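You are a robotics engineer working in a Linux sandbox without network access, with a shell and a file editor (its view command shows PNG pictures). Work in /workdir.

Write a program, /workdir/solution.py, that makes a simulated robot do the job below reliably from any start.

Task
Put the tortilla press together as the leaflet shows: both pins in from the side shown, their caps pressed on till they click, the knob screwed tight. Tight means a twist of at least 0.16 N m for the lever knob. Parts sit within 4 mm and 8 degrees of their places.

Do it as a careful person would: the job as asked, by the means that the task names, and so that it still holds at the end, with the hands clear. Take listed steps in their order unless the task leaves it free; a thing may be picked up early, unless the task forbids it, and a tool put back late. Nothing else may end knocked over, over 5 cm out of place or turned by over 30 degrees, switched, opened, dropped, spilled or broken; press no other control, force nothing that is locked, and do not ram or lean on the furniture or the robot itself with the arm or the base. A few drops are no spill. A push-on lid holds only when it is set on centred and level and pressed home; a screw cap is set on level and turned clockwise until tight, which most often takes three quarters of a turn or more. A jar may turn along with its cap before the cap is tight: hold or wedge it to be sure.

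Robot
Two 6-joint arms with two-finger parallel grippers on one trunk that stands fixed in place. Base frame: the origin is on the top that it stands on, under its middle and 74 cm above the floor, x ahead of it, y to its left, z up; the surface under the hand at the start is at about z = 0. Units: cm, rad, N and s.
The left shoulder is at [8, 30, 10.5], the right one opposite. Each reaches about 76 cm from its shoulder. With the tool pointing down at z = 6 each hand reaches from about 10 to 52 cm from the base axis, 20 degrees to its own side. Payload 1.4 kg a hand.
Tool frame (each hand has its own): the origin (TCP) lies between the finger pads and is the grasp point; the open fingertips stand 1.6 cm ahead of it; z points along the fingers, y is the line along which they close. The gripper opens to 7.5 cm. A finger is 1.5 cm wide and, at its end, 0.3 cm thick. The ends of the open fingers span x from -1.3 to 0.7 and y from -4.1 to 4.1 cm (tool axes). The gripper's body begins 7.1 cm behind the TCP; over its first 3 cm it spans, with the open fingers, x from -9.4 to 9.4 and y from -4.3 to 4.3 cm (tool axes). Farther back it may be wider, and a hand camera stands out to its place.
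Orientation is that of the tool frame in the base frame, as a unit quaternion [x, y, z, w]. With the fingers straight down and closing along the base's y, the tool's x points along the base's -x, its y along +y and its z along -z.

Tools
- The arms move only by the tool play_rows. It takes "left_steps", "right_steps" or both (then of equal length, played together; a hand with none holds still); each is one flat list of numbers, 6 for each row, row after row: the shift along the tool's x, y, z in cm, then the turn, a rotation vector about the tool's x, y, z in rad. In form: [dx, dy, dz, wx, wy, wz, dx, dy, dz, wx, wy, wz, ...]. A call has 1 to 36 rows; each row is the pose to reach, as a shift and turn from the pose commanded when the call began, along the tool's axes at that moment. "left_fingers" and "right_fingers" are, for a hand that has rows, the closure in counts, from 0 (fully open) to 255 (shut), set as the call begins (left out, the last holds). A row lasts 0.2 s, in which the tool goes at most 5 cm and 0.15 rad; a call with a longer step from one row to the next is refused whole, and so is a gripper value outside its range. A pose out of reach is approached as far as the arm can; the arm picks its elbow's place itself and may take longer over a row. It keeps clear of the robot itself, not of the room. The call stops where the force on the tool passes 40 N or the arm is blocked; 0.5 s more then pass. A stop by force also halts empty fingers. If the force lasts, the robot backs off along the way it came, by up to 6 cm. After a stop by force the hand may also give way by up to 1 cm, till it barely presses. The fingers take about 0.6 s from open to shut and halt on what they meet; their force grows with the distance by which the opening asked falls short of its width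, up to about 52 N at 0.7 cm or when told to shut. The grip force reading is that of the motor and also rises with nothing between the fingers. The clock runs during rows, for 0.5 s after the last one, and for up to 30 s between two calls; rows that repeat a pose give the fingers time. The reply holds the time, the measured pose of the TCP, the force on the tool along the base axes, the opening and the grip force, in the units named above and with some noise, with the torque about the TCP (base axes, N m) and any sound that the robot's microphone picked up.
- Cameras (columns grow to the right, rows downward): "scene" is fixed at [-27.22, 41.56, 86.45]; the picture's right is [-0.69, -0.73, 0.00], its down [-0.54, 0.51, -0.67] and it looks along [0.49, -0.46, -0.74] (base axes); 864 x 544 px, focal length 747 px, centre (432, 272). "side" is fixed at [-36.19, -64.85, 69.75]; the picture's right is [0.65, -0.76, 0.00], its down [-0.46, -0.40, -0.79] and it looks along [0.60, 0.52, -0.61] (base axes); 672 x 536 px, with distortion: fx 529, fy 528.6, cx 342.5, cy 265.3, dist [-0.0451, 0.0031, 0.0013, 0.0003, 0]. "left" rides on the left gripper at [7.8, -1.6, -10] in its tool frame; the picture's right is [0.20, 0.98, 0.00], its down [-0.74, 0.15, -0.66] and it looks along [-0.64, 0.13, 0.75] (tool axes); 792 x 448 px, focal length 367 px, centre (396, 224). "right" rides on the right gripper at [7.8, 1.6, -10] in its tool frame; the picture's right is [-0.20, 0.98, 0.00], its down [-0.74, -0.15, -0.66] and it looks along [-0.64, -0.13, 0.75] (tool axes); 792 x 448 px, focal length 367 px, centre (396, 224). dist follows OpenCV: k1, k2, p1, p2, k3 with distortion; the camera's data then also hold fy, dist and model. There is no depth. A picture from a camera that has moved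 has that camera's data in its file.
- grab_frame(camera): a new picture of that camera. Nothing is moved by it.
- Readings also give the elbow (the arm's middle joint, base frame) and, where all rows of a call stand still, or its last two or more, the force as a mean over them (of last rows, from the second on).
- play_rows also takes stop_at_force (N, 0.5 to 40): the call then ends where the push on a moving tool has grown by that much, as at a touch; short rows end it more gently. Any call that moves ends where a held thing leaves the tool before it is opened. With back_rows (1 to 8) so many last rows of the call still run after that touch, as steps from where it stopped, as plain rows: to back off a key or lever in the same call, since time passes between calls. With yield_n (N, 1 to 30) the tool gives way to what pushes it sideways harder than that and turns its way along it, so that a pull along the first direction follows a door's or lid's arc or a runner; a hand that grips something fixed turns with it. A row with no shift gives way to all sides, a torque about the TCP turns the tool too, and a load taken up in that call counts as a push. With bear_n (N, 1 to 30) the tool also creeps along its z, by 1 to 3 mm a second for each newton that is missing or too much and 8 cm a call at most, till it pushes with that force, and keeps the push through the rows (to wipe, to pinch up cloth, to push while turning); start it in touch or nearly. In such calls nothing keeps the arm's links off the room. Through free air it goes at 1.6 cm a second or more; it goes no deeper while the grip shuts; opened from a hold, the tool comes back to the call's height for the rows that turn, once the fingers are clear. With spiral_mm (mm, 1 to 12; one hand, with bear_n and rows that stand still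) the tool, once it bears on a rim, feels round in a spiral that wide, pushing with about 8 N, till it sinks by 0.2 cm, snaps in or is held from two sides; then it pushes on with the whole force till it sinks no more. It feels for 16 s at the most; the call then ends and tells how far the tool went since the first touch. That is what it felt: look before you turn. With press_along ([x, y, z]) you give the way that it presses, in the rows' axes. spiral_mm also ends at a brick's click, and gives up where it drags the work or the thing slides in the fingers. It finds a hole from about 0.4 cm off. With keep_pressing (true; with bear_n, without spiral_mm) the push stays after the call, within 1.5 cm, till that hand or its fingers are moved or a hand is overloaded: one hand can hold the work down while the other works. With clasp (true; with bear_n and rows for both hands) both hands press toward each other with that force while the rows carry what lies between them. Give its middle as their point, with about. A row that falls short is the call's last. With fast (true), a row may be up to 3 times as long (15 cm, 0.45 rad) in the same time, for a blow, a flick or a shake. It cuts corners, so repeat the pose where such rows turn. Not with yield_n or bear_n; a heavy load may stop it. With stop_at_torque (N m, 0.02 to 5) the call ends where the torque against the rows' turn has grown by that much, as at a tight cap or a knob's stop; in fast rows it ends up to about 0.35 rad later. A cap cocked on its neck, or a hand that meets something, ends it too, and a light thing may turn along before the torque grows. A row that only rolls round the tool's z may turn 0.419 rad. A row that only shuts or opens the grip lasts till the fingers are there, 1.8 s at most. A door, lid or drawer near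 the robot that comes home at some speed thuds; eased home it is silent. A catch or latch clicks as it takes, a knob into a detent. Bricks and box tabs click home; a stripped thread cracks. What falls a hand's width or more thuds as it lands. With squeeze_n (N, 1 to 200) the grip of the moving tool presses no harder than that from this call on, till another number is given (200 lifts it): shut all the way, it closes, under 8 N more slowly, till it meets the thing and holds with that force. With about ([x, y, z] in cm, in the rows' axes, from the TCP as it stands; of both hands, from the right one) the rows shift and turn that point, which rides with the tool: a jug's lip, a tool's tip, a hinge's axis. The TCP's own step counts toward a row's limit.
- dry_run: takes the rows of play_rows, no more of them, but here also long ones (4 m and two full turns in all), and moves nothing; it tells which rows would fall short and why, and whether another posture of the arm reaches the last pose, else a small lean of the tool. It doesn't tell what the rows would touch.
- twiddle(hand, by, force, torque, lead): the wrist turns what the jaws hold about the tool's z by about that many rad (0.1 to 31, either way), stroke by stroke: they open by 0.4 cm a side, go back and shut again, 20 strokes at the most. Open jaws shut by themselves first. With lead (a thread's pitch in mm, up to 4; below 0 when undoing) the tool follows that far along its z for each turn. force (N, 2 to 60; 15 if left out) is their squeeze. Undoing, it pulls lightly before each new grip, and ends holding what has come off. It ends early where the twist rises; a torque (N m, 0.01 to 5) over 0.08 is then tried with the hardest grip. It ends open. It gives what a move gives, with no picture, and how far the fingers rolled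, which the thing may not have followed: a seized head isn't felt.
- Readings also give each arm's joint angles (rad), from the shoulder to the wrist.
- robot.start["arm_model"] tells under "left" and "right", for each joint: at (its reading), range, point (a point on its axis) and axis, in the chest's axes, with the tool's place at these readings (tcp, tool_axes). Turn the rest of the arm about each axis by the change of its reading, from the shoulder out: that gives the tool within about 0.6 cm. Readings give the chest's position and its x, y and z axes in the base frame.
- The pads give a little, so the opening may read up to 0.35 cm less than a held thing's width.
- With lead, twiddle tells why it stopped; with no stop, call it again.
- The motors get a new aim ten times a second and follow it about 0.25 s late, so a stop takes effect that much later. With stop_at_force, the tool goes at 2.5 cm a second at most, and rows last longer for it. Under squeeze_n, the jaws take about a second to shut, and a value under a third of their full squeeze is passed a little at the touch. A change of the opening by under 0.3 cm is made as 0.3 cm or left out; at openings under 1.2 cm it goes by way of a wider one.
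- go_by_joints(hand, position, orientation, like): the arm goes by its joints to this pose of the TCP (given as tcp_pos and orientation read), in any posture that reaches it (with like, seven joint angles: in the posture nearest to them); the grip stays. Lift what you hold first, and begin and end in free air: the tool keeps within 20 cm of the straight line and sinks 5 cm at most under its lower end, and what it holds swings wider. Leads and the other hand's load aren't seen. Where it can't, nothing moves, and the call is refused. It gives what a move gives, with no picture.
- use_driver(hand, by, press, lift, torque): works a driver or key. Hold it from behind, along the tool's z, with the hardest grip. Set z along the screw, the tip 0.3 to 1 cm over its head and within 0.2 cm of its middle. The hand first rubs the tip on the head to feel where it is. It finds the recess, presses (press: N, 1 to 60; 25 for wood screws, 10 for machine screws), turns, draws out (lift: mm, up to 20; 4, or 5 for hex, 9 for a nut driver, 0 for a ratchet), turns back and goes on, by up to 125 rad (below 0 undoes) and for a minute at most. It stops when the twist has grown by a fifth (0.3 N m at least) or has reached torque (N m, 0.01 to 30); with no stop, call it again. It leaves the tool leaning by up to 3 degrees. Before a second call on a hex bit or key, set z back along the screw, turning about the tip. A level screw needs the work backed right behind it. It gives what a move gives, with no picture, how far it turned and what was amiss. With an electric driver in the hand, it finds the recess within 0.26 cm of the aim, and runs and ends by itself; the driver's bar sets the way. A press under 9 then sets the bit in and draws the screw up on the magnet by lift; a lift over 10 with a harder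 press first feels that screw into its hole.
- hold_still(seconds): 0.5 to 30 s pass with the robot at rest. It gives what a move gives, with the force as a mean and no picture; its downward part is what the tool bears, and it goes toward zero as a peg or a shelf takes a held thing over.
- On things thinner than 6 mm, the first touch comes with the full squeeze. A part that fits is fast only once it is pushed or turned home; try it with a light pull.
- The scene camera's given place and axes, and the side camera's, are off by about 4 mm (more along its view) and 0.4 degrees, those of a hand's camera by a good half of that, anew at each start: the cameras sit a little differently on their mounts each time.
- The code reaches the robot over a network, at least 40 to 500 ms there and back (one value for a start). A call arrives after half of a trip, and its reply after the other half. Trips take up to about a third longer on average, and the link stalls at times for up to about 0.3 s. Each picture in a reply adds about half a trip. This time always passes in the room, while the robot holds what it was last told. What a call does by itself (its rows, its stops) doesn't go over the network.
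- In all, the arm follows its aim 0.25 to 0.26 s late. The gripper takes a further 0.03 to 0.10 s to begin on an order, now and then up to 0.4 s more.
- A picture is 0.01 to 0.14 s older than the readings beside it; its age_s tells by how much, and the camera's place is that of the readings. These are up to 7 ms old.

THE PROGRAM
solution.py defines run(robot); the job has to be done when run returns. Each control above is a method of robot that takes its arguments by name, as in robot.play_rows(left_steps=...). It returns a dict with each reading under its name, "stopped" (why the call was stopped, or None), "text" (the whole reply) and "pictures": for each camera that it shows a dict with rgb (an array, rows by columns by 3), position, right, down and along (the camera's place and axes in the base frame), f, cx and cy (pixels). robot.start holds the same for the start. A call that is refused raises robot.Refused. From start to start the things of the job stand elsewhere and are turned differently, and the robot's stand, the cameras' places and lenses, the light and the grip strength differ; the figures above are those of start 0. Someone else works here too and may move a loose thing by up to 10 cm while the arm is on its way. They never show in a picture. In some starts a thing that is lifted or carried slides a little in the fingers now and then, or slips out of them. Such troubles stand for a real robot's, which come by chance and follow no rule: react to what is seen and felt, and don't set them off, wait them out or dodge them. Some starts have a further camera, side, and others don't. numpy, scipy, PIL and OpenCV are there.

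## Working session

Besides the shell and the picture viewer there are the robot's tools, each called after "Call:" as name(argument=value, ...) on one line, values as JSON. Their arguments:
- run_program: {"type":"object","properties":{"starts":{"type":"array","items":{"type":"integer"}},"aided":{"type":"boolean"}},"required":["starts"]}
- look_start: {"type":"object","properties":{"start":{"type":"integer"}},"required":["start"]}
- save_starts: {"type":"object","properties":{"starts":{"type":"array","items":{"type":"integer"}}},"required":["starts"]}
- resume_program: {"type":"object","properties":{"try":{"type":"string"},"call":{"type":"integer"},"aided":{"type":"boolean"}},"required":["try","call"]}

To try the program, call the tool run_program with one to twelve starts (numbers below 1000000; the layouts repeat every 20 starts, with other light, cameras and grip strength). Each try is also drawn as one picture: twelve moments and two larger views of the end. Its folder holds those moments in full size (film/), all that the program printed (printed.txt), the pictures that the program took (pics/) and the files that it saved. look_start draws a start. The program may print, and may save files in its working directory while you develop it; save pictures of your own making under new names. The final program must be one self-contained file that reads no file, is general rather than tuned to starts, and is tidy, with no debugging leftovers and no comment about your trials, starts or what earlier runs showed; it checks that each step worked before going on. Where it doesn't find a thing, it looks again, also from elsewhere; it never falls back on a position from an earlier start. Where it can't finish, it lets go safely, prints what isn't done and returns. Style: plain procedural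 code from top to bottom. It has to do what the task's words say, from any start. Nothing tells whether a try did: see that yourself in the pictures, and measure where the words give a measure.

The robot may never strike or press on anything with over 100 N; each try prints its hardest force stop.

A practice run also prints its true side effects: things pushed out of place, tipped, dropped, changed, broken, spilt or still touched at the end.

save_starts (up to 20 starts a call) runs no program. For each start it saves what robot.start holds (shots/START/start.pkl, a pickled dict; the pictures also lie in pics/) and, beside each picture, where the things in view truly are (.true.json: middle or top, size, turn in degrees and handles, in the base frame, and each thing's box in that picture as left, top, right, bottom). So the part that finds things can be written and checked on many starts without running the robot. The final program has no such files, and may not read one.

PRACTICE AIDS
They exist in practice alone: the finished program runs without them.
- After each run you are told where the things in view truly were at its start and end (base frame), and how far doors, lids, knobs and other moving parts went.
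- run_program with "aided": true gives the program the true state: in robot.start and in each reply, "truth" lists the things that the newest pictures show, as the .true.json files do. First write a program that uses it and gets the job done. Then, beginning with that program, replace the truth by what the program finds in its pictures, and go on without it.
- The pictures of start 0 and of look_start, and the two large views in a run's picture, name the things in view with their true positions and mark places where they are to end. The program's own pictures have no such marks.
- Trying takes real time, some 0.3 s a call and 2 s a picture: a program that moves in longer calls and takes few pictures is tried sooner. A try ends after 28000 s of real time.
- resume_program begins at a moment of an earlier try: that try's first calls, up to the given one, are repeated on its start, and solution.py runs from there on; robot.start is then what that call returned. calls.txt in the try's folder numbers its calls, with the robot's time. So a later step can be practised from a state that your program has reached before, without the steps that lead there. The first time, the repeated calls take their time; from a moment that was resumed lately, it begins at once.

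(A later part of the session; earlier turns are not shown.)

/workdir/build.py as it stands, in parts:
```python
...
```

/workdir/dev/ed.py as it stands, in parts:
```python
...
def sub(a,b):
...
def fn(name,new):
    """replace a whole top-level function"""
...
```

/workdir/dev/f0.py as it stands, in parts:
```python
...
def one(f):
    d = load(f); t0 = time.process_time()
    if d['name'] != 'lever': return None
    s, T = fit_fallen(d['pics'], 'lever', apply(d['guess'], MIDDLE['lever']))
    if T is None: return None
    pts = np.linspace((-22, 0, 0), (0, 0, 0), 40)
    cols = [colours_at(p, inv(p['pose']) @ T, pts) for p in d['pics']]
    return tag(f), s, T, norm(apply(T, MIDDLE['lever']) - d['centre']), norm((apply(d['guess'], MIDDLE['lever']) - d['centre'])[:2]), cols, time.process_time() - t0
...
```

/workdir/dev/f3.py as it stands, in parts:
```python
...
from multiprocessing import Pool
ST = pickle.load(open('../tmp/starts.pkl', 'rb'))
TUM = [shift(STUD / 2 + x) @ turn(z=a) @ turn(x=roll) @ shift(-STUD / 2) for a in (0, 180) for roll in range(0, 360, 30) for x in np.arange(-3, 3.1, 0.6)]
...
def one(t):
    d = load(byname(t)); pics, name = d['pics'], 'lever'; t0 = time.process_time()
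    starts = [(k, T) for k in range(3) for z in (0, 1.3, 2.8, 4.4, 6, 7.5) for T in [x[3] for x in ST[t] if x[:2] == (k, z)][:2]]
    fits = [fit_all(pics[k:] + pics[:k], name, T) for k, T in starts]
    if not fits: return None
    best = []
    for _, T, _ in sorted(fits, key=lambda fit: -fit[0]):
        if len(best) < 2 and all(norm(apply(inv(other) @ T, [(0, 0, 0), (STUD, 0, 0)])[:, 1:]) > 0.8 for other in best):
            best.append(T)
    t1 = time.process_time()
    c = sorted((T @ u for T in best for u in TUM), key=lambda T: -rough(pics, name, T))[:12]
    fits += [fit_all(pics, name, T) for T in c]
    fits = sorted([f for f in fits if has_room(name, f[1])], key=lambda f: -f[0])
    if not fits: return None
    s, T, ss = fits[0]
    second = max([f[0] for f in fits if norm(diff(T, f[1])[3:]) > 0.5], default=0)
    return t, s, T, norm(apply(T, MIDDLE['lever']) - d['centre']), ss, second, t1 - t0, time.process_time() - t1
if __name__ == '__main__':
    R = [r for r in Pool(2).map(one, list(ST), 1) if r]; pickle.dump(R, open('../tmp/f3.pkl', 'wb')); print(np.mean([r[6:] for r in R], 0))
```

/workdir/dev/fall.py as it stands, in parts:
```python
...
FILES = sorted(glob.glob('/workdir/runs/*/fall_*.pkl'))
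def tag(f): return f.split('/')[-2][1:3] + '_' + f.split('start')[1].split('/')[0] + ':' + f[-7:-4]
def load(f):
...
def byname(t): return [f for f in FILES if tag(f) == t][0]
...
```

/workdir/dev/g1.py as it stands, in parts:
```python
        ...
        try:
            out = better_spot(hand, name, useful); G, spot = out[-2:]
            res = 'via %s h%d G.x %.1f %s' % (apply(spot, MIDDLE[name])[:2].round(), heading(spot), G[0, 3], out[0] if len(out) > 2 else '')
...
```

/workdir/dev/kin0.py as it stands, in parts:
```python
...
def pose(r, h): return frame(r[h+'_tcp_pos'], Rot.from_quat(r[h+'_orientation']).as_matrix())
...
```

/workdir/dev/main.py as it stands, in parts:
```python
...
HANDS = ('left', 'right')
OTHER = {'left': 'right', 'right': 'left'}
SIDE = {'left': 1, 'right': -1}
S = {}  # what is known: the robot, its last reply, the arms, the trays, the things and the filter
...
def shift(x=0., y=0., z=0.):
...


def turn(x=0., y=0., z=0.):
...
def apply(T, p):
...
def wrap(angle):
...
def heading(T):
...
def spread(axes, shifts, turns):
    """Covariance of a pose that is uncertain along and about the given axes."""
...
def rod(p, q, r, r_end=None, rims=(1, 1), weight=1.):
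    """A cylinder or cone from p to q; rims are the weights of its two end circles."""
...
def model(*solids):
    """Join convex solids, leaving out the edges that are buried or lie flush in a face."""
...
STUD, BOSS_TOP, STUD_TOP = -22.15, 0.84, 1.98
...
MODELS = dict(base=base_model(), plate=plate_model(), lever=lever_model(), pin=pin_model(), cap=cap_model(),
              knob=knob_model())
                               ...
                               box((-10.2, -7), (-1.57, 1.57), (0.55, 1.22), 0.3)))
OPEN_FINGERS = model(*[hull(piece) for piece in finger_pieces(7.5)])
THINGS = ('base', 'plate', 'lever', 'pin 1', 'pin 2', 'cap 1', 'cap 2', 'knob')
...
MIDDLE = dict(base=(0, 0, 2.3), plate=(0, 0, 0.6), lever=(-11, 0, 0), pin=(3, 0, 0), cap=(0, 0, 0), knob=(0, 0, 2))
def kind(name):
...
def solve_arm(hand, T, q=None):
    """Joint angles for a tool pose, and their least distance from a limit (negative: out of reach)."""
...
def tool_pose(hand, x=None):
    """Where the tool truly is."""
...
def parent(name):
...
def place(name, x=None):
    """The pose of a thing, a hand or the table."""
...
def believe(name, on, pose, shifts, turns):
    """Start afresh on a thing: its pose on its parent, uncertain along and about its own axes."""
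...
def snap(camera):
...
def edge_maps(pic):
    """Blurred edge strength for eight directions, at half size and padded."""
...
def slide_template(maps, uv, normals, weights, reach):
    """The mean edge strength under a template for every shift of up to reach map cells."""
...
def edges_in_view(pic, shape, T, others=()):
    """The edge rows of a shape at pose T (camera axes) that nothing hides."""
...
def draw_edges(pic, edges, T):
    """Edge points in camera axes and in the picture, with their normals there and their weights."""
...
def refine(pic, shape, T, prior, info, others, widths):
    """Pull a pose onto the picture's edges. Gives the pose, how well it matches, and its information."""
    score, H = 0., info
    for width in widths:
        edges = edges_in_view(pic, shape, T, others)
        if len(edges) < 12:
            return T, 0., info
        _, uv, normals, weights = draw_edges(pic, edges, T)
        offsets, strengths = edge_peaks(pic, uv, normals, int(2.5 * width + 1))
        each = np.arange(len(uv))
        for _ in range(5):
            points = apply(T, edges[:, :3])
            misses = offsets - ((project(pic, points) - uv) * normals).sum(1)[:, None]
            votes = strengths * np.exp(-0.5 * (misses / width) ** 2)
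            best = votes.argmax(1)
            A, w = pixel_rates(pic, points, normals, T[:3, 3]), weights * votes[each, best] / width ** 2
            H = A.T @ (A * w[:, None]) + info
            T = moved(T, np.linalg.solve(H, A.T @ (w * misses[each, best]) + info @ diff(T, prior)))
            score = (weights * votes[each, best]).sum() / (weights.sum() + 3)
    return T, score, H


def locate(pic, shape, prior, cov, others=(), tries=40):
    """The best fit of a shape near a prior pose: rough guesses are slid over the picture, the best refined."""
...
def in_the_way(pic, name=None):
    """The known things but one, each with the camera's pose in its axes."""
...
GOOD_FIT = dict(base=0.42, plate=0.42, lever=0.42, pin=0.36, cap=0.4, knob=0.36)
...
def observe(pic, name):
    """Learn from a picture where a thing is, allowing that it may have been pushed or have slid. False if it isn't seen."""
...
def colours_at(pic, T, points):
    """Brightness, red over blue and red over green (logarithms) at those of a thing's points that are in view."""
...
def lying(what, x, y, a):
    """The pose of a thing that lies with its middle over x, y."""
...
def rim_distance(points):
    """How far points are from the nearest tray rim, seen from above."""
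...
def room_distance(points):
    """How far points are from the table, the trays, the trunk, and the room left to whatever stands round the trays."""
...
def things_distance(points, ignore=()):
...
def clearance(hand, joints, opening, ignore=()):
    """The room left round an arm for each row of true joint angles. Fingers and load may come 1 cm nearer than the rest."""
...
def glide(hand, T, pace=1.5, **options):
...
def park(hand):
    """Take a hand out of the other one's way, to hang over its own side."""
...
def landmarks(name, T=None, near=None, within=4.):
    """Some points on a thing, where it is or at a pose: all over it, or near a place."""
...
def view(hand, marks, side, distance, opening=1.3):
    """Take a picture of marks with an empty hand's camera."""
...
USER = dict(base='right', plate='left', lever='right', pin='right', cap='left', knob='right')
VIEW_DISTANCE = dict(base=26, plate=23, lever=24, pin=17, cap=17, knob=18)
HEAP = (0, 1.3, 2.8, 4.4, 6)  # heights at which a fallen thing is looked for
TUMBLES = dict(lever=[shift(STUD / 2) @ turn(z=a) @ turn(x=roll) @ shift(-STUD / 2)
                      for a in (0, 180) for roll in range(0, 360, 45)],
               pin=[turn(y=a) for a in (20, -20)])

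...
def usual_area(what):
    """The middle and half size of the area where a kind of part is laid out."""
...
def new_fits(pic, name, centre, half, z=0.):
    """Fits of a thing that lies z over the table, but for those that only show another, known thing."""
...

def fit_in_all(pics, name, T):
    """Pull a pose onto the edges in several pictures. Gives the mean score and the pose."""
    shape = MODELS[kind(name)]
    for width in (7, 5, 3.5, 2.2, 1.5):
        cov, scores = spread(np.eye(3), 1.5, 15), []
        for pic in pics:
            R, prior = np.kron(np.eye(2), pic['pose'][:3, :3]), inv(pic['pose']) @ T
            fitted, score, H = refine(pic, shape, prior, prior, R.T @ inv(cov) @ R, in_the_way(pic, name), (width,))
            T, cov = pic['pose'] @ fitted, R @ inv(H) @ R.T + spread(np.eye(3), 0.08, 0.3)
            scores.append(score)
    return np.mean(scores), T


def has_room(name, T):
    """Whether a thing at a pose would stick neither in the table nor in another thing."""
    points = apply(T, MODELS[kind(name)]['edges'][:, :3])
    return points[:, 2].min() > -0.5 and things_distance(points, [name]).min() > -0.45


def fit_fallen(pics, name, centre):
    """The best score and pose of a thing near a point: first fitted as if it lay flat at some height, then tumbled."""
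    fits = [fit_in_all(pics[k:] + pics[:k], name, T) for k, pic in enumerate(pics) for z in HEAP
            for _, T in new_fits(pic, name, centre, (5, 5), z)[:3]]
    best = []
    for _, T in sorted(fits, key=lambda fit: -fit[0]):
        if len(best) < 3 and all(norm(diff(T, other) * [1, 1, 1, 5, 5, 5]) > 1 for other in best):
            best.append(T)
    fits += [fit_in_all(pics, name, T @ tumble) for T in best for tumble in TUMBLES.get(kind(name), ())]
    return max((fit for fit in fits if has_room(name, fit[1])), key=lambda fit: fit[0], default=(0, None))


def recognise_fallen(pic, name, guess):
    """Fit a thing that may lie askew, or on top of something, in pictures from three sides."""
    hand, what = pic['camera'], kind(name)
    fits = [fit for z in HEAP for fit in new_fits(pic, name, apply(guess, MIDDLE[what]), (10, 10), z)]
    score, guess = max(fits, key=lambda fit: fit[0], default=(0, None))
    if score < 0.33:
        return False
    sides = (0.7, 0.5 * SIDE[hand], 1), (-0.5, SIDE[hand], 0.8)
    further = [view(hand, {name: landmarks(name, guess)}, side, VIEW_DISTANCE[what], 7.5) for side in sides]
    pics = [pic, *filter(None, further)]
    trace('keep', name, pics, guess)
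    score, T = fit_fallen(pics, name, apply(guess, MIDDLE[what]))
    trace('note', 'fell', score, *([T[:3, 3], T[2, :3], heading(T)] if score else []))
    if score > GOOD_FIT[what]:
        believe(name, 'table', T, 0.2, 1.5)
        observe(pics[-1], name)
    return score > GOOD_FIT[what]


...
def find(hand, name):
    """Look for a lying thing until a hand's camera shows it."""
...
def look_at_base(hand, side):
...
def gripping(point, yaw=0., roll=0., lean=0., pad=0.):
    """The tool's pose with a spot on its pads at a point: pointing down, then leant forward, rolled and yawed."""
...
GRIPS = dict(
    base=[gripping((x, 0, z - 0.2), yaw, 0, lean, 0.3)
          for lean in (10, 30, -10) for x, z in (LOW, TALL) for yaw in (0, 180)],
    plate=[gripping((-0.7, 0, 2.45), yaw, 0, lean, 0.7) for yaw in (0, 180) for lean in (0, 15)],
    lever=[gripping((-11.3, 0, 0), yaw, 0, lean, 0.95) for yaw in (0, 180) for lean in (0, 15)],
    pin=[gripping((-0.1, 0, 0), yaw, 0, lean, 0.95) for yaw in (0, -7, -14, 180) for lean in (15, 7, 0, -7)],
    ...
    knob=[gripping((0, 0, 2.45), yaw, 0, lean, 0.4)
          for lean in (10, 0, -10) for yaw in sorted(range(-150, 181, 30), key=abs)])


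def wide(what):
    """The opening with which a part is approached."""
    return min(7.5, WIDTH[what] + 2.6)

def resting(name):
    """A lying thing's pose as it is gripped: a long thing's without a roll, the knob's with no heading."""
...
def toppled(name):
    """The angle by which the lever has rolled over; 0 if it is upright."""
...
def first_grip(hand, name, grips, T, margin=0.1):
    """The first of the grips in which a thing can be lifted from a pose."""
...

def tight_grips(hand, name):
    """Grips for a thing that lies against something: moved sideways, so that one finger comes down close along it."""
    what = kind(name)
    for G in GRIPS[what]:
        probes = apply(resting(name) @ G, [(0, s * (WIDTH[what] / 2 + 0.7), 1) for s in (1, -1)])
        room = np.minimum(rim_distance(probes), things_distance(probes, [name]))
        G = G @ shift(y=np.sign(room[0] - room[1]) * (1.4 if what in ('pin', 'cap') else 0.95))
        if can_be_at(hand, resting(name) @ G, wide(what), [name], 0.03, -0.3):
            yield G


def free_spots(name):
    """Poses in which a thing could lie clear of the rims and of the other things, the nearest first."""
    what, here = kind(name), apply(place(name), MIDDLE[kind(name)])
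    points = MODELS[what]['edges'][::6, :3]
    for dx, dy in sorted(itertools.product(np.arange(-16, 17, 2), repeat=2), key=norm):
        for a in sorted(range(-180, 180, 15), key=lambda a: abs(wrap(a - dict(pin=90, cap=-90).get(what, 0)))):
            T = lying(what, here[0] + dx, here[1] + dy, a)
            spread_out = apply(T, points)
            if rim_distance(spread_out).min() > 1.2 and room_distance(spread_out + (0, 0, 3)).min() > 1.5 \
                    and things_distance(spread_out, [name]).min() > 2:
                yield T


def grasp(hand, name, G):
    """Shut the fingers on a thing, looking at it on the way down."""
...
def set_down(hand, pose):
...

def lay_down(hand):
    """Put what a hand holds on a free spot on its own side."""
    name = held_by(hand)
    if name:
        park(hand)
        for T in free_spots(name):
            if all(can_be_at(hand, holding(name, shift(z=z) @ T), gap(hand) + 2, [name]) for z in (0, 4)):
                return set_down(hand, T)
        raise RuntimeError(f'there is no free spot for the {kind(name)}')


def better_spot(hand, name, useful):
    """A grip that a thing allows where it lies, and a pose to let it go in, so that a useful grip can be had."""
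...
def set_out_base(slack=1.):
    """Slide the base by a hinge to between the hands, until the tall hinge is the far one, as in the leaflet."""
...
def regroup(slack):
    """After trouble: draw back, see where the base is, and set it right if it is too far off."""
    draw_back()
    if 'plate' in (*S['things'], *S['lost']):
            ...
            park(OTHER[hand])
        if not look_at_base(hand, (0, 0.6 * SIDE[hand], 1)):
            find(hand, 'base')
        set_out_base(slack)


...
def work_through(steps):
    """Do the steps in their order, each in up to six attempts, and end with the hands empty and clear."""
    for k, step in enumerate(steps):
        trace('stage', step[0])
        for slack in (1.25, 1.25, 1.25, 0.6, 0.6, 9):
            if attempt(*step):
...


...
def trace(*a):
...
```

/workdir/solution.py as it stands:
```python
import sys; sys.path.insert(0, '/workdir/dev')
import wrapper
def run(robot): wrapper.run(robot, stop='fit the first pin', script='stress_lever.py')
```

View /workdir/tmp/s.png

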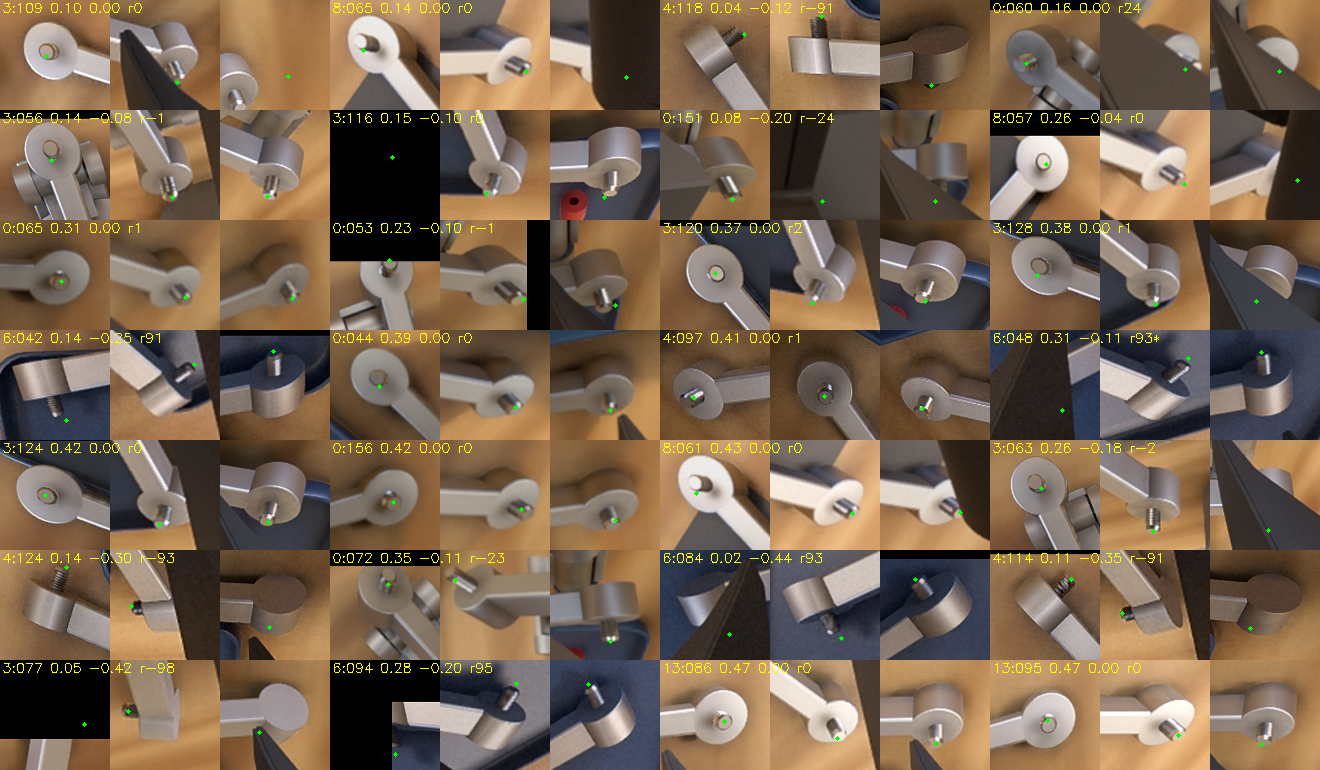

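```bash
cd /workdir; cp -r src tmp/src_v8; cd dev; cat ed.py; cat > /tmp/e1.py <<'E'
from ed import *
sub('''HEAP = (0, 1.3, 2.8, 4.4, 6)  # heights at which a fallen thing is looked for
TUMBLES = dict(lever=[shift(STUD / 2) @ turn(z=a) @ turn(x=roll) @ shift(-STUD / 2)
                      for a in (0, 180) for roll in range(0, 360, 45)],
''', '''HEAP = (0, 1.3, 2.8, 4.4, 6, 7.5)  # heights at which a fallen thing is looked for
TUMBLES = dict(lever=[shift(STUD / 2 + x) @ turn(z=a) @ turn(x=roll) @ shift(-STUD / 2)
                      for a in (0, 180) for roll in range(0, 360, 30) for x in np.arange(-3, 3.1, 0.6)],
''')
fn('fit_in_all', '''def fit_in_all(pics, name, T):
    """Pull a pose onto the edges in several pictures, which may disagree a little. Gives the mean score and the pose."""
    shape, poses = MODELS[kind(name)], {}
    for widths in ((8, 5), (4, 3), (2.2, 1.5)):
        cov, scores = spread(np.eye(3), 1.5, 15), []
        for k, pic in enumerate(pics):
            R, to_camera = np.kron(np.eye(2), pic['pose'][:3, :3]), inv(pic['pose'])
            fitted, score, H = refine(pic, shape, to_camera @ poses.get(k, T), to_camera @ T, R.T @ inv(cov) @ R,
                                      in_the_way(pic, name), widths)
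            T = poses[k] = pic['pose'] @ fitted
            cov = R @ inv(H) @ R.T + spread(np.eye(3), 0.2, 0.6)
            scores.append(score)
    return np.mean(scores), T


def rough_score(pics, name, T):
    """How well a pose matches several pictures if its outline may slide by a few pixels in each."""
    total = 0
    for pic in pics:
        seen_as = inv(pic['pose']) @ T
        edges = edges_in_view(pic, MODELS[kind(name)], seen_as)[::2]
        if len(edges):
            total += slide_template(edge_maps(pic), *draw_edges(pic, edges, seen_as)[1:], 4).max()
    return total


def stud_evidence(pics, T):
    """How much the pictures speak for the lever's stud standing out where a pose has it; below 0 they speak against it."""
    total = 0
    for pic in pics:
        prior, others = inv(pic['pose']) @ T, in_the_way(pic, 'lever')
        fitted = refine(pic, MODELS['lever'], prior, prior, inv(spread(np.eye(3), 0.25, 1)), others, (4, 2.2, 1.5))[0]
        others.append((MODELS['lever'], inv(fitted)))
        score = refine(pic, LEVER_STUD, fitted, fitted, 1e9 * np.eye(6), others, (2,))[1]
        if score:
            total += (score - 0.23) * len(edges_in_view(pic, LEVER_STUD, fitted, others))
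    return total
''')
fn('has_room', '''def could_be_at(pics, name, T, overlap=0.45):
    """Whether a thing at a pose would stick neither in the table nor in another thing, and the lever would look grey."""
    points = apply(T, MODELS[kind(name)]['edges'][:, :3])
    bar = np.linspace((-2, 0, 0), (STUD + 2, 0, 0), 20)
    warmth = np.concatenate([colours_at(pic, inv(pic['pose']) @ T, bar)[:, 1] for pic in pics])
    if name == 'lever' and (np.abs(warmth - 0.1) < 0.38).sum() <= 0.4 * len(warmth):
        return False
    return min(points[:, 2].min(), things_distance(points, [name]).min()) > -overlap
''')
fn('fit_fallen', '''def fit_fallen(pics, name, centre):
    """The best score and pose of a thing near a point: first fitted as if it lay flat at some height, then tumbled."""
    fits = [fit_in_all(pics[k:] + pics[:k], name, T) for k, pic in enumerate(pics) for z in HEAP
            for _, T in new_fits(pic, name, centre, (5, 5), z)[:2]]
    lines = []
    for _, T in sorted(fits, key=lambda fit: -fit[0]):
        apart = all(norm(apply(inv(other) @ T, [(0, 0, 0), (STUD, 0, 0)])[:, 1:]) > 0.8 for other in lines)
        if len(lines) < 3 and apart and could_be_at(pics, name, T, 1.5):
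            lines.append(T)
    tumbled = [T @ tumble for T in lines for tumble in TUMBLES.get(kind(name), ())]
    fits += [fit_in_all(pics, name, T) for T in sorted(tumbled, key=lambda T: -rough_score(pics, name, T))[:15]]
    score, T = max((fit for fit in fits if could_be_at(pics, name, fit[1])), key=lambda fit: fit[0], default=(0, None))
    if score and name == 'lever':
        T = max(T, T @ turn(x=180), key=lambda way_up: stud_evidence(pics, way_up))
    return score, T
''')
fn('recognise_fallen', '''def outskirts(name, T):
    """Points a little beyond the far ends of a thing at a pose."""
    middle = apply(T, MIDDLE[kind(name)])
    out = landmarks(name, T) - middle
    return middle + 1.15 * out[norm(out, axis=1) > 0.7 * norm(out, axis=1).max()]


def recognise_fallen(pic, name, guess):
    """Fit a thing that may lie askew, or on top of something, in pictures from three sides."""
    hand, what = pic['camera'], kind(name)
    fits = [fit for z in HEAP for fit in new_fits(pic, name, apply(guess, MIDDLE[what]), (10, 10), z)
            if could_be_at([pic], name, fit[1], 9)]
    score, guess = max(fits, key=lambda fit: fit[0], default=(0, None))
    if score < 0.3:
        return False
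    sides = (0.7, 0.5 * SIDE[hand], 1), (-0.5, SIDE[hand], 0.8)
    further = [view(hand, {name: outskirts(name, guess)}, side, VIEW_DISTANCE[what], 7.5) for side in sides]
    pics = [pic, *filter(None, further)]
    trace('keep', name, pics, guess)
    score, T = fit_fallen(pics, name, apply(guess, MIDDLE[what]))
    trace('note', 'fell', score, *([T[:3, 3], T[2, :3], heading(T)] if score else []))
    found = score > GOOD_FIT[what] + (0.11 if what == 'lever' else 0.03)
    if found:
        believe(name, 'table', T, 0.2, 1.5)
        observe(pics[-1], name)
    return found
''')
sub('''OPEN_FINGERS =''', '''LEVER_STUD = model(rod((STUD, 0, BOSS_TOP), (STUD, 0, STUD_TOP), 0.36))
OPEN_FINGERS =''')
sub('''for yaw in sorted(range(-150, 181, 30), key=abs)])
''', '''for yaw in sorted(range(-150, 181, 30), key=abs)])
SPARE_GRIPS = dict(  # good for moving a thing, though not for fitting it
    plate=[gripping((-0.7, 0, 2.45), yaw, 0, lean, 0.7) for lean in (30, -15) for yaw in (0, 180)],
    lever=[gripping((x, 0, 0), yaw, 0, lean, 0.95)
           for x in (-11.3, -13.5, -9, -16, -6.5) for lean in (5, 30, -15) for yaw in (0, 180)])
''')
sub('''def tight_grips(hand, name):''', '''def easy_grips(hand, name):
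    """All grips in which a thing can be lifted from where it lies."""
    grips = GRIPS[kind(name)] + SPARE_GRIPS.get(name, [])
    return [G for G in grips if first_grip(hand, name, [G], resting(name)) is not None]


def tight_grips(hand, name):''')
fn('free_spots', '''def free_spots(name):
    """Poses in which a thing could lie clear of the rims and other things: the nearest first, the lever's toward its tray."""
    what, here = kind(name), apply(place(name), MIDDLE[kind(name)])[:2]
    points, wish = MODELS[what]['edges'][::6, :3], usual_area(what)[0] if what == 'lever' else here
    spots = here + list(itertools.product(np.arange(-16, 17, 2), repeat=2))
    for x, y in sorted(spots, key=lambda spot: round(norm(spot - wish), 3)):
        for a in sorted(range(-180, 180, 15), key=lambda a: abs(wrap(a - dict(pin=90, cap=-90).get(what, 0)))):
            T = lying(what, x, y, a)
            spread_out = apply(T, points)
            if rim_distance(spread_out).min() > 1.2 and room_distance(spread_out + (0, 0, 3)).min() > 1.5 \\
                    and things_distance(spread_out, [name]).min() > (3 if what == 'lever' else 2):
                yield T
''')
fn('better_spot', '''def better_spot(name, useful):
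    """A hand and grip that can take a thing where it lies, and a pose to let it go in, where a useful grip can be had."""
    user, tip = USER[kind(name)], np.clip(toppled(name), -45, 45)
    tipping = shift(z=abs(tip) / 30) @ turn(x=-tip)
    for hand, grips in ((user, easy_grips), (OTHER[user], easy_grips), (user, tight_grips)):
        possible = list(grips(hand, name))
        for T in free_spots(name) if possible else ():
            if first_grip(user, name, useful, T, 0.25) is not None:
                G = first_grip(hand, name, possible, T @ tipping)
                if G is not None:
                    return hand, G, T @ tipping @ turn(x=toppled(name))
    raise RuntimeError(f'the {kind(name)} cannot be gripped where it lies')
''')
sub('''        lay_down(hand)
    park(OTHER[hand])
    useful =''', '''    if parent(name) in HANDS:
        lay_down(parent(name))
    useful =''')
sub('''    for _ in range(5):
        if name not in S['things'] or name in S['lost']:
            find(hand, name)
        G, spot, roll = first_grip(hand, name, useful, resting(name)), None, toppled(name)
        if G is None or roll:
            G, spot = better_spot(hand, name, useful)
        grasp(hand, name, G)
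        glide(hand, shift(z=4.5) @ tool_pose(hand), 1)
        if spot is None:
            observe(snap(hand), name)
            return
        set_down(hand, spot)
''', '''    for _ in range(7):
        park(OTHER[hand])
        if name not in S['things'] or name in S['lost']:
            find(hand, name)
        taker, G, spot, roll = hand, first_grip(hand, name, useful, resting(name)), None, toppled(name)
        if G is None or roll:
            taker, G, spot = better_spot(name, useful)
            trace('note', 'relocate', taker, G[0, 3], roll, apply(spot, MIDDLE[kind(name)]), heading(spot))
            park(OTHER[taker])
        grasp(taker, name, G)
        glide(taker, shift(z=4.5) @ tool_pose(taker), 1)
        if spot is None:
            observe(snap(hand), name)
            return
        set_down(taker, spot)
''')
sub('''        if not look_at_base(hand, (0, 0.6 * SIDE[hand], 1)):
            find(hand, 'base')
        set_out_base(slack)
''', '''        seen = look_at_base(hand, (0, 0.6 * SIDE[hand], 1))
        if 'lever' in S['lost']:  # it may lie on the base and hide it
            return
        if not seen:
            find(hand, 'base')
        set_out_base(slack)
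''')
sub('each in up to six attempts', 'each in up to nine attempts')
sub('(1.25, 1.25, 1.25, 0.6, 0.6, 9)', '(1.25, 1.25, 1.25, 0.6, 0.6, 1.25, 1.25, 0.6, 9)')
E
python3 - <<'E'
import sys; sys.path.insert(0,'.'); exec(open('/tmp/e1.py').read())
E
python3 ../build.py; grep -n "has_room" ../src/*; sed -i 's/better_spot(hand, name, useful)/better_spot(name, useful)/' g1.py; export OMP_NUM_THREADS=1; python3 g1.py
```

```text
import glob,re
def sub(a,b):
    hits=[f for f in glob.glob('/workdir/src/*.py') for _ in range(open(f).read().count(a))]
    assert len(hits)==1,(len(hits),a)
    s=open(hits[0]).read(); open(hits[0],'w').write(s.replace(a,b))
def fn(name,new):
    """replace a whole top-level function"""
    for f in glob.glob('/workdir/src/*.py'):
        s=open(f).read(); m=re.search(r'^def '+name+r'\(.*?(?=\n\n\n|\n*\Z)',s,re.S|re.M)
        if m: open(f,'w').write((s[:m.start()]+new.strip('\n')+s[m.end():]).replace('\n\n\n\n\n\n','\n\n\n')); return
    raise KeyError(name)
24_0:044 [ 34.8 -24.3   0.7] h0 r0 p0 via [ 31. -40.] h-45 G.x -11.3 right 0.1s
24_0:053 [27.8 -4.4  6.7] h-3 r0 p0 direct 0.0s
24_0:060 [28.4 -4.5  7. ] h-1 r24 p3 via [ 30. -21.] h0 G.x -11.3 right 0.1s
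24_0:065 [ 22.1 -15.2   1.1] h-15 r0 p0 direct 0.0s
24_13:038 [ 31.8 -15.    1.3] h1 r-91 p0 via [ 32. -31.] h0 G.x -11.3 right 0.0s
24_13:070 [ 31.9 -17.9   0.9] h0 r0 p-1 direct 0.0s
24_3:056 [27.2 -0.1  7. ] h-2 r0 p2 direct 0.0s
24_3:063 [26.3 -0.5  6.5] h0 r0 p0 direct 0.0s
24_3:077 [24.5  7.3  3.9] h-27 r-98 p10 via [11. -9.] h90 G.x -11.5 right 0.7s
24_3:082 [13.6  9.3  1.1] h74 r0 p0 direct 0.0s
24_3:089 [24.6  3.5  4.6] h8 r0 p-5 via [ 33. -12.] h0 G.x -14.0 right 0.1s
24_3:094 [11.9  9.9  1.2] h75 r0 p0 direct 0.0s
24_3:101 [22.5  3.3  4.8] h23 r0 p-5 via [ 28. -13.] h0 G.x -9.1 right 0.1s
24_3:109 [18.6  9.5  1.1] h13 r0 p0 direct 0.0s
24_3:116 [34.3 14.8  1.9] h-3 r0 p-5 via [22. 13.] h0 G.x -16.5 left 1.1s
24_4:045 [ 31.4 -21.1   0.8] h0 r0 p0 direct 0.0s
24_4:052 [ 29.7 -15.8   1.4] h8 r179 p-4 via [ 30. -32.] h0 G.x -16.1 right 0.0s
24_4:071 [26.9 -6.8  7.5] h2 r-169 p7 via [ 29. -21.] h0 G.x -11.3 right 0.1s
24_4:076 [ 24.5 -17.2   1.5] h0 r179 p-3 via [ 29. -33.] h0 G.x -11.3 right 0.1s
24_4:081 [ 18.6 -24.6   2.6] h2 r173 p-1 via [ 29. -41.] h-29 G.x -11.3 right 0.1s
24_4:086 [ 14.  -11.6   1.8] h138 r135 p0 via [ 30. -22.] h0 G.x -6.6 right 0.1s
24_4:091 [ 15.5 -13.6   1.7] h134 r86 p1 via [ 30. -22.] h0 G.x -16.5 right 0.2s
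24_4:097 [ 19.  -16.7   0.9] h150 r0 p1 direct 0.0s
24_4:111 [22.5  3.8  1.7] h-1 r-91 p0 FAIL 0.49/0.1 0.64/0.2 0.13/0.4 -0.00/0.2 2.4s
24_6:042 [32.  -5.9  2.1] h8 r91 p-1 via [ 38. -20.] h119 G.x -9.1 right 0.1s
24_8:053 [ 12.1 -23.4   2. ] h-13 r0 p4 via [ 28. -19.] h0 G.x -8.8 right 0.2s
24_9:063 [ 34.7 -18.6   1.4] h-4 r-132 p0 via [ 35. -35.] h-45 G.x -11.3 right 0.1s
24_9:126 [ 36.2 -28.    1.6] h0 r179 p-4 via [ 34. -34.] h-45 G.x -11.8 right 0.1s
```

```bash
cd /workdir/dev; export OMP_NUM_THREADS=1; cat > g4.py <<'E'
from fall import *
R = {r[0]: r for r in pickle.load(open('../tmp/f3.pkl', 'rb'))}
for t in sys.argv[1:]:
    d = load(byname(t)); name = 'lever'
    believe(name, 'table', R[t][2], 0.2, 1.5)
    print(place('base')[:3, 3], {h: T[:2, 3] for h, T in S['trays'].items()}, d['centre'])
    for hand in HANDS:
      for x in (-20, -18, -16, -13.5, -11.3, -9, -6.5, -4):
        G = gripping((x, 0, 0), 0, 0, 5, 0.95); q, m = solve_arm(hand, resting(name) @ G)
        print(hand, x, '%.2f' % m, [round(clearance(hand, [q], o, [OTHER[hand], name])[0], 2) for o in (4, 3)])
E
python3 g4.py 24_4:111
```

```text
[27.42 -5.44  0.05] {'left': array([30.5, 19. ]), 'right': array([ 29.5, -40. ])} [23.   4.1  1.5]
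left -20 0.67 [np.float64(0.29), np.float64(0.29)]
left -18 0.68 [np.float64(0.37), np.float64(0.37)]
left -16 0.68 [np.float64(0.37), np.float64(0.37)]
left -13.5 0.67 [np.float64(0.37), np.float64(0.37)]
left -11.3 0.66 [np.float64(0.1), np.float64(0.2)]
left -9 0.65 [np.float64(0.11), np.float64(0.11)]
left -6.5 0.63 [np.float64(0.12), np.float64(0.12)]
left -4 0.61 [np.float64(0.13), np.float64(0.13)]
right -20 0.58 [np.float64(0.37), np.float64(0.37)]
right -18 0.57 [np.float64(0.37), np.float64(0.37)]
right -16 0.57 [np.float64(0.37), np.float64(0.37)]
right -13.5 0.56 [np.float64(0.37), np.float64(0.37)]
right -11.3 0.54 [np.float64(0.1), np.float64(0.2)]
right -9 0.53 [np.float64(0.11), np.float64(0.11)]
right -6.5 0.50 [np.float64(0.12), np.float64(0.12)]
right -4 0.47 [np.float64(0.13), np.float64(0.13)]
```

```bash
cd /workdir/dev; cat > /tmp/e2.py <<'E'
from ed import *
sub('''    lever=[gripping((x, 0, 0), yaw, 0, lean, 0.95)
           for x in''', '''    lever=[gripping((x, 0, 0), yaw, 0, lean, pad) for pad in (0.95, 1.5)
           for x in''')
sub('''def easy_grips(hand, name):
    """All grips in which a thing can be lifted from where it lies."""
    grips = GRIPS[kind(name)] + SPARE_GRIPS.get(name, [])
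    return [G for G in grips if first_grip(hand, name, [G], resting(name)) is not None]


''', '')
sub('''def free_spots(name):''', '''def ways_to_take(name):
    """Hands, each with grips in which it can lift a thing from where it lies, the better ways first."""
    user, usual, spare = USER[kind(name)], GRIPS[kind(name)], SPARE_GRIPS.get(name, [])
    for hand, grips in ((user, usual), (OTHER[user], usual), (user, spare), (OTHER[user], spare)):
        yield hand, [G for G in grips if first_grip(hand, name, [G], resting(name)) is not None]
    yield user, list(tight_grips(user, name))


def free_spots(name):''')
sub('''    for hand, grips in ((user, easy_grips), (OTHER[user], easy_grips), (user, tight_grips)):
        possible = list(grips(hand, name))
''', '''    for hand, possible in ways_to_take(name):
''')
E
python3 - <<'E'
import sys; sys.path.insert(0,'.'); exec(open('/tmp/e2.py').read())
E
python3 ../build.py; export OMP_NUM_THREADS=1; python3 g1.py | grep -v direct
```

```text
24_0:044 [ 34.8 -24.3   0.7] h0 r0 p0 via [ 31. -40.] h-45 G.x -11.4 right 0.1s
24_0:060 [28.4 -4.5  7. ] h-1 r24 p3 via [ 30. -21.] h0 G.x -11.3 right 0.0s
24_13:038 [ 31.8 -15.    1.3] h1 r-91 p0 via [ 32. -31.] h0 G.x -11.3 right 0.0s
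24_3:077 [24.5  7.3  3.9] h-27 r-98 p10 via [11. -9.] h90 G.x -11.5 right 0.6s
24_3:089 [24.6  3.5  4.6] h8 r0 p-5 via [ 33. -12.] h0 G.x -14.0 right 0.1s
24_3:101 [22.5  3.3  4.8] h23 r0 p-5 via [ 28. -13.] h0 G.x -9.1 right 0.1s
24_3:116 [34.3 14.8  1.9] h-3 r0 p-5 via [22. 13.] h0 G.x -16.5 left 2.0s
24_4:052 [ 29.7 -15.8   1.4] h8 r179 p-4 via [ 30. -32.] h0 G.x -16.1 right 0.2s
24_4:071 [26.9 -6.8  7.5] h2 r-169 p7 via [ 29. -21.] h0 G.x -11.3 right 0.1s
24_4:076 [ 24.5 -17.2   1.5] h0 r179 p-3 via [ 29. -33.] h0 G.x -11.3 right 0.0s
24_4:081 [ 18.6 -24.6   2.6] h2 r173 p-1 via [ 29. -41.] h-29 G.x -11.3 right 0.0s
24_4:086 [ 14.  -11.6   1.8] h138 r135 p0 via [ 20. -22.] h14 G.x -11.5 right 0.4s
24_4:091 [ 15.5 -13.6   1.7] h134 r86 p1 via [ 20. -22.] h14 G.x -11.5 right 0.4s
24_4:111 [22.5  3.8  1.7] h-1 r-91 p0 via [29. 10.] h0 G.x -13.6 right 1.9s
24_6:042 [32.  -5.9  2.1] h8 r91 p-1 via [ 38. -20.] h119 G.x -9.1 right 0.3s
24_8:053 [ 12.1 -23.4   2. ] h-13 r0 p4 via [ 28. -19.] h0 G.x -8.8 right 0.3s
24_9:063 [ 34.7 -18.6   1.4] h-4 r-132 p0 via [ 35. -35.] h-45 G.x -11.3 right 0.0s
24_9:126 [ 36.2 -28.    1.6] h0 r179 p-4 via [ 36. -34.] h-29 G.x -11.5 right 0.1s
```

```bash
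cd /workdir/dev; export OMP_NUM_THREADS=1; cat > g5.py <<'E'
from fall import *
from multiprocessing import Pool
ST = pickle.load(open('../tmp/starts.pkl', 'rb'))
real = M.new_fits
def one(f):
    d = load(f); t = tag(f); pics, name = d['pics'], d['name']; t0 = time.process_time()
    if t in ST:
        M.new_fits = lambda pic, name, c, h, z: [(x[2], x[3]) for x in ST[t] if x[:2] == ([p is pic for p in pics].index(True), z)]
    else: M.new_fits = real
    s, T = fit_fallen(pics, name, apply(d['guess'], MIDDLE[name]))
    return t, s, T, norm(apply(T, MIDDLE[name]) - d['centre']) if s else 99, name, time.process_time() - t0
if __name__ == '__main__':
    files = [f for f in FILES if len(sys.argv) < 2 or tag(f).startswith(sys.argv[1])]
    R = Pool(2).map(one, files, 1); pickle.dump(R, open('../tmp/g5.pkl', 'wb'))
    for r in sorted(R, key=lambda r: -r[1]): print('%s%s %.2f e%.0f' % (r[0], ' P' * (r[4] == 'plate'), r[1], r[3]), end='; ')
    print(np.mean([r[5] for r in R]))
E
python3 -c "
import pickle; S=pickle.load(open('../tmp/starts.pkl','rb')); k=list(S)[0]; print([type(v) for v in S[k][0]], S[k][0][:3])"; time python3 g5.py
```

```text
[<class 'int'>, <class 'int'>, <class 'numpy.float64'>, <class 'numpy.ndarray'>] (0, 0, np.float64(0.6923834776904494))
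Still running in the background as job /tmp/bash_jobs.1000/cc905402b3cf (pid 4071).
```

```bash
cat /tmp/bash_jobs.1000/cc905402b3cf/stdout /tmp/bash_jobs.1000/cc905402b3cf/stderr
```

```text
[<class 'int'>, <class 'int'>, <class 'numpy.float64'>, <class 'numpy.ndarray'>] (0, 0, np.float64(0.6923834776904494))
24_3:120 0.77 e1; 24_3:128 0.75 e1; 24_3:124 0.74 e1; 24_13:054 0.73 e1; 24_3:116 0.72 e1; 24_9:126 0.72 e1; 24_13:060 0.72 e1; 24_13:038 0.71 e1; 24_13:065 0.71 e1; 24_13:083 0.71 e1; 24_13:048 0.71 e1; 24_13:045 0.71 e1; 24_13:095 0.71 e1; 24_13:086 0.69 e1; 24_6:042 0.69 e1; 24_4:118 0.69 e1; 24_4:029 P 0.69 e1; 24_4:111 0.69 e1; 24_9:030 P 0.68 e2; 24_4:114 0.68 e1; 24_6:084 0.67 e1; 24_4:130 0.67 e1; 24_3:089 0.67 e1; 24_13:070 0.67 e1; 24_8:048 0.67 e1; 24_3:082 0.67 e1; 24_6:055 0.67 e1; 24_6:097 0.66 e1; 24_4:124 0.66 e1; 24_4:086 0.66 e2; 24_9:115 0.66 e1; 24_4:081 0.66 e1; 24_4:052 0.66 e1; 24_3:056 0.65 e1; 24_0:044 0.65 e1; 24_6:120 0.65 e1; 24_6:094 0.65 e1; 24_0:156 0.65 e1; 24_3:094 0.64 e1; 24_3:070 0.64 e1; 24_3:101 0.64 e1; 24_3:063 0.64 e1; 24_9:063 0.64 e1; 24_9:103 0.64 e1; 24_0:065 0.64 e1; 24_4:076 0.63 e1; 24_8:053 0.63 e1; 24_12:097 0.63 e1; 24_0:151 0.63 e0; 24_6:048 0.62 e1; 24_8:057 0.61 e1; 24_0:060 0.61 e1; 24_4:045 0.60 e1; 24_4:071 0.60 e1; 24_8:065 0.60 e1; 24_0:072 0.60 e0; 24_0:053 0.59 e1; 24_8:061 0.59 e1; 24_4:097 0.57 e1; 24_3:109 0.57 e3; 24_4:091 0.55 e2; 24_6:100 0.54 e2; 24_9:060 0.53 e1; 24_8:038 0.52 e1; 24_3:077 0.48 e7; 24_12:138 0.47 e2; 24_9:121 0.46 e5; 24_12:121 0.45 e0; 24_4:061 0.44 e2; 24_12:142 0.44 e1; 24_9:046 0.44 e9; 24_9:091 0.43 e35; 24_0:134 0.43 e51; 24_0:106 0.42 e51; 24_12:043 0.42 e5; 24_9:077 0.42 e1; 24_0:138 0.42 e52; 24_9:068 0.40 e33; 24_12:087 0.40 e46; 24_0:077 0.39 e51; 24_6:071 0.39 e36; 24_12:065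 0.39 e8; 24_0:083 0.38 e53; 24_6:104 0.38 e25; 24_12:131 0.38 e3; 24_6:091 0.38 e21; 24_13:057 0.38 e21; 24_9:100 0.38 e1; 24_6:067 0.38 e44; 24_0:111 0.38 e52; 24_12:093 0.37 e35; 24_9:095 0.37 e38; 24_9:051 0.36 e38; 24_13:051 0.36 e44; 24_4:068 0.35 e3; 24_0:080 0.34 e53; 24_6:115 0.33 e37; 24_12:062 0.32 e18; 24_6:079 0.32 e37; 24_9:118 0.32 e4; 24_9:072 0.32 e37; 24_12:080 0.32 e1; 24_6:107 0.32 e35; 24_12:114 0.31 e37; 24_12:126 0.31 e31; 24_12:075 0.31 e37; 24_8:043 0.30 e46; 24_9:055 0.30 e38; 24_6:064 0.29 e14; 24_4:104 0.29 e15; 24_0:143 0.29 e51; 24_9:080 0.29 e38; 24_13:075 0.29 e30; 24_12:107 0.29 e19; 24_6:058 0.28 e18; 24_12:068 0.28 e17; 24_12:117 0.27 e36; 24_6:074 0.27 e23; 24_12:111 0.27 e17; 24_6:061 0.27 e14; 24_12:100 0.26 e25; 24_12:054 0.26 e33; 24_9:108 0.24 e21; 24_0:146 0.24 e53; 24_12:072 0.23 e16; 24_12:134 0.23 e21; 24_12:048 0.22 e43; 24_6:110 0.21 e37; 24_12:103 0.20 e12; 24_12:059 0.00 e99; 24_12:090 0.00 e99; 24_13:078 0.00 e99; 24_9:083 0.00 e99; 24_9:088 0.00 e99; 24_9:111 0.00 e99; 10.60103491714074

real	12m13.314s
user	23m57.140s
sys	0m1.644s
```

```bash
cd /workdir; python3 build.py dev "stop='fit the first pin'" "script='stress_lever.py'" "verbose=False"; cat solution.py; cat dev/mk.sh
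```

```text
import sys; sys.path.insert(0, '/workdir/dev')
import wrapper
def run(robot): wrapper.run(robot, stop='fit the first pin', script='stress_lever.py', verbose=False)
#!/bin/bash
# mk.sh FIRST LAST : mock runs on two cores, short report
cd /workdir/dev; export OMP_NUM_THREADS=1; rm -f ../tmp/mk_*.txt
seq $1 $2 | xargs -P2 -I{} sh -c 'python3 mock.py {} > ../tmp/mk_{}.txt 2>&1'
for k in $(seq $1 $2); do if grep -q 'Trouble\|Error' ../tmp/mk_$k.txt; then awk '!s[$0]++' ../tmp/mk_$k.txt | sed 's/{.*} cpu//' | cut -c1-150; else echo -n "$k ok; "; fi; done
```

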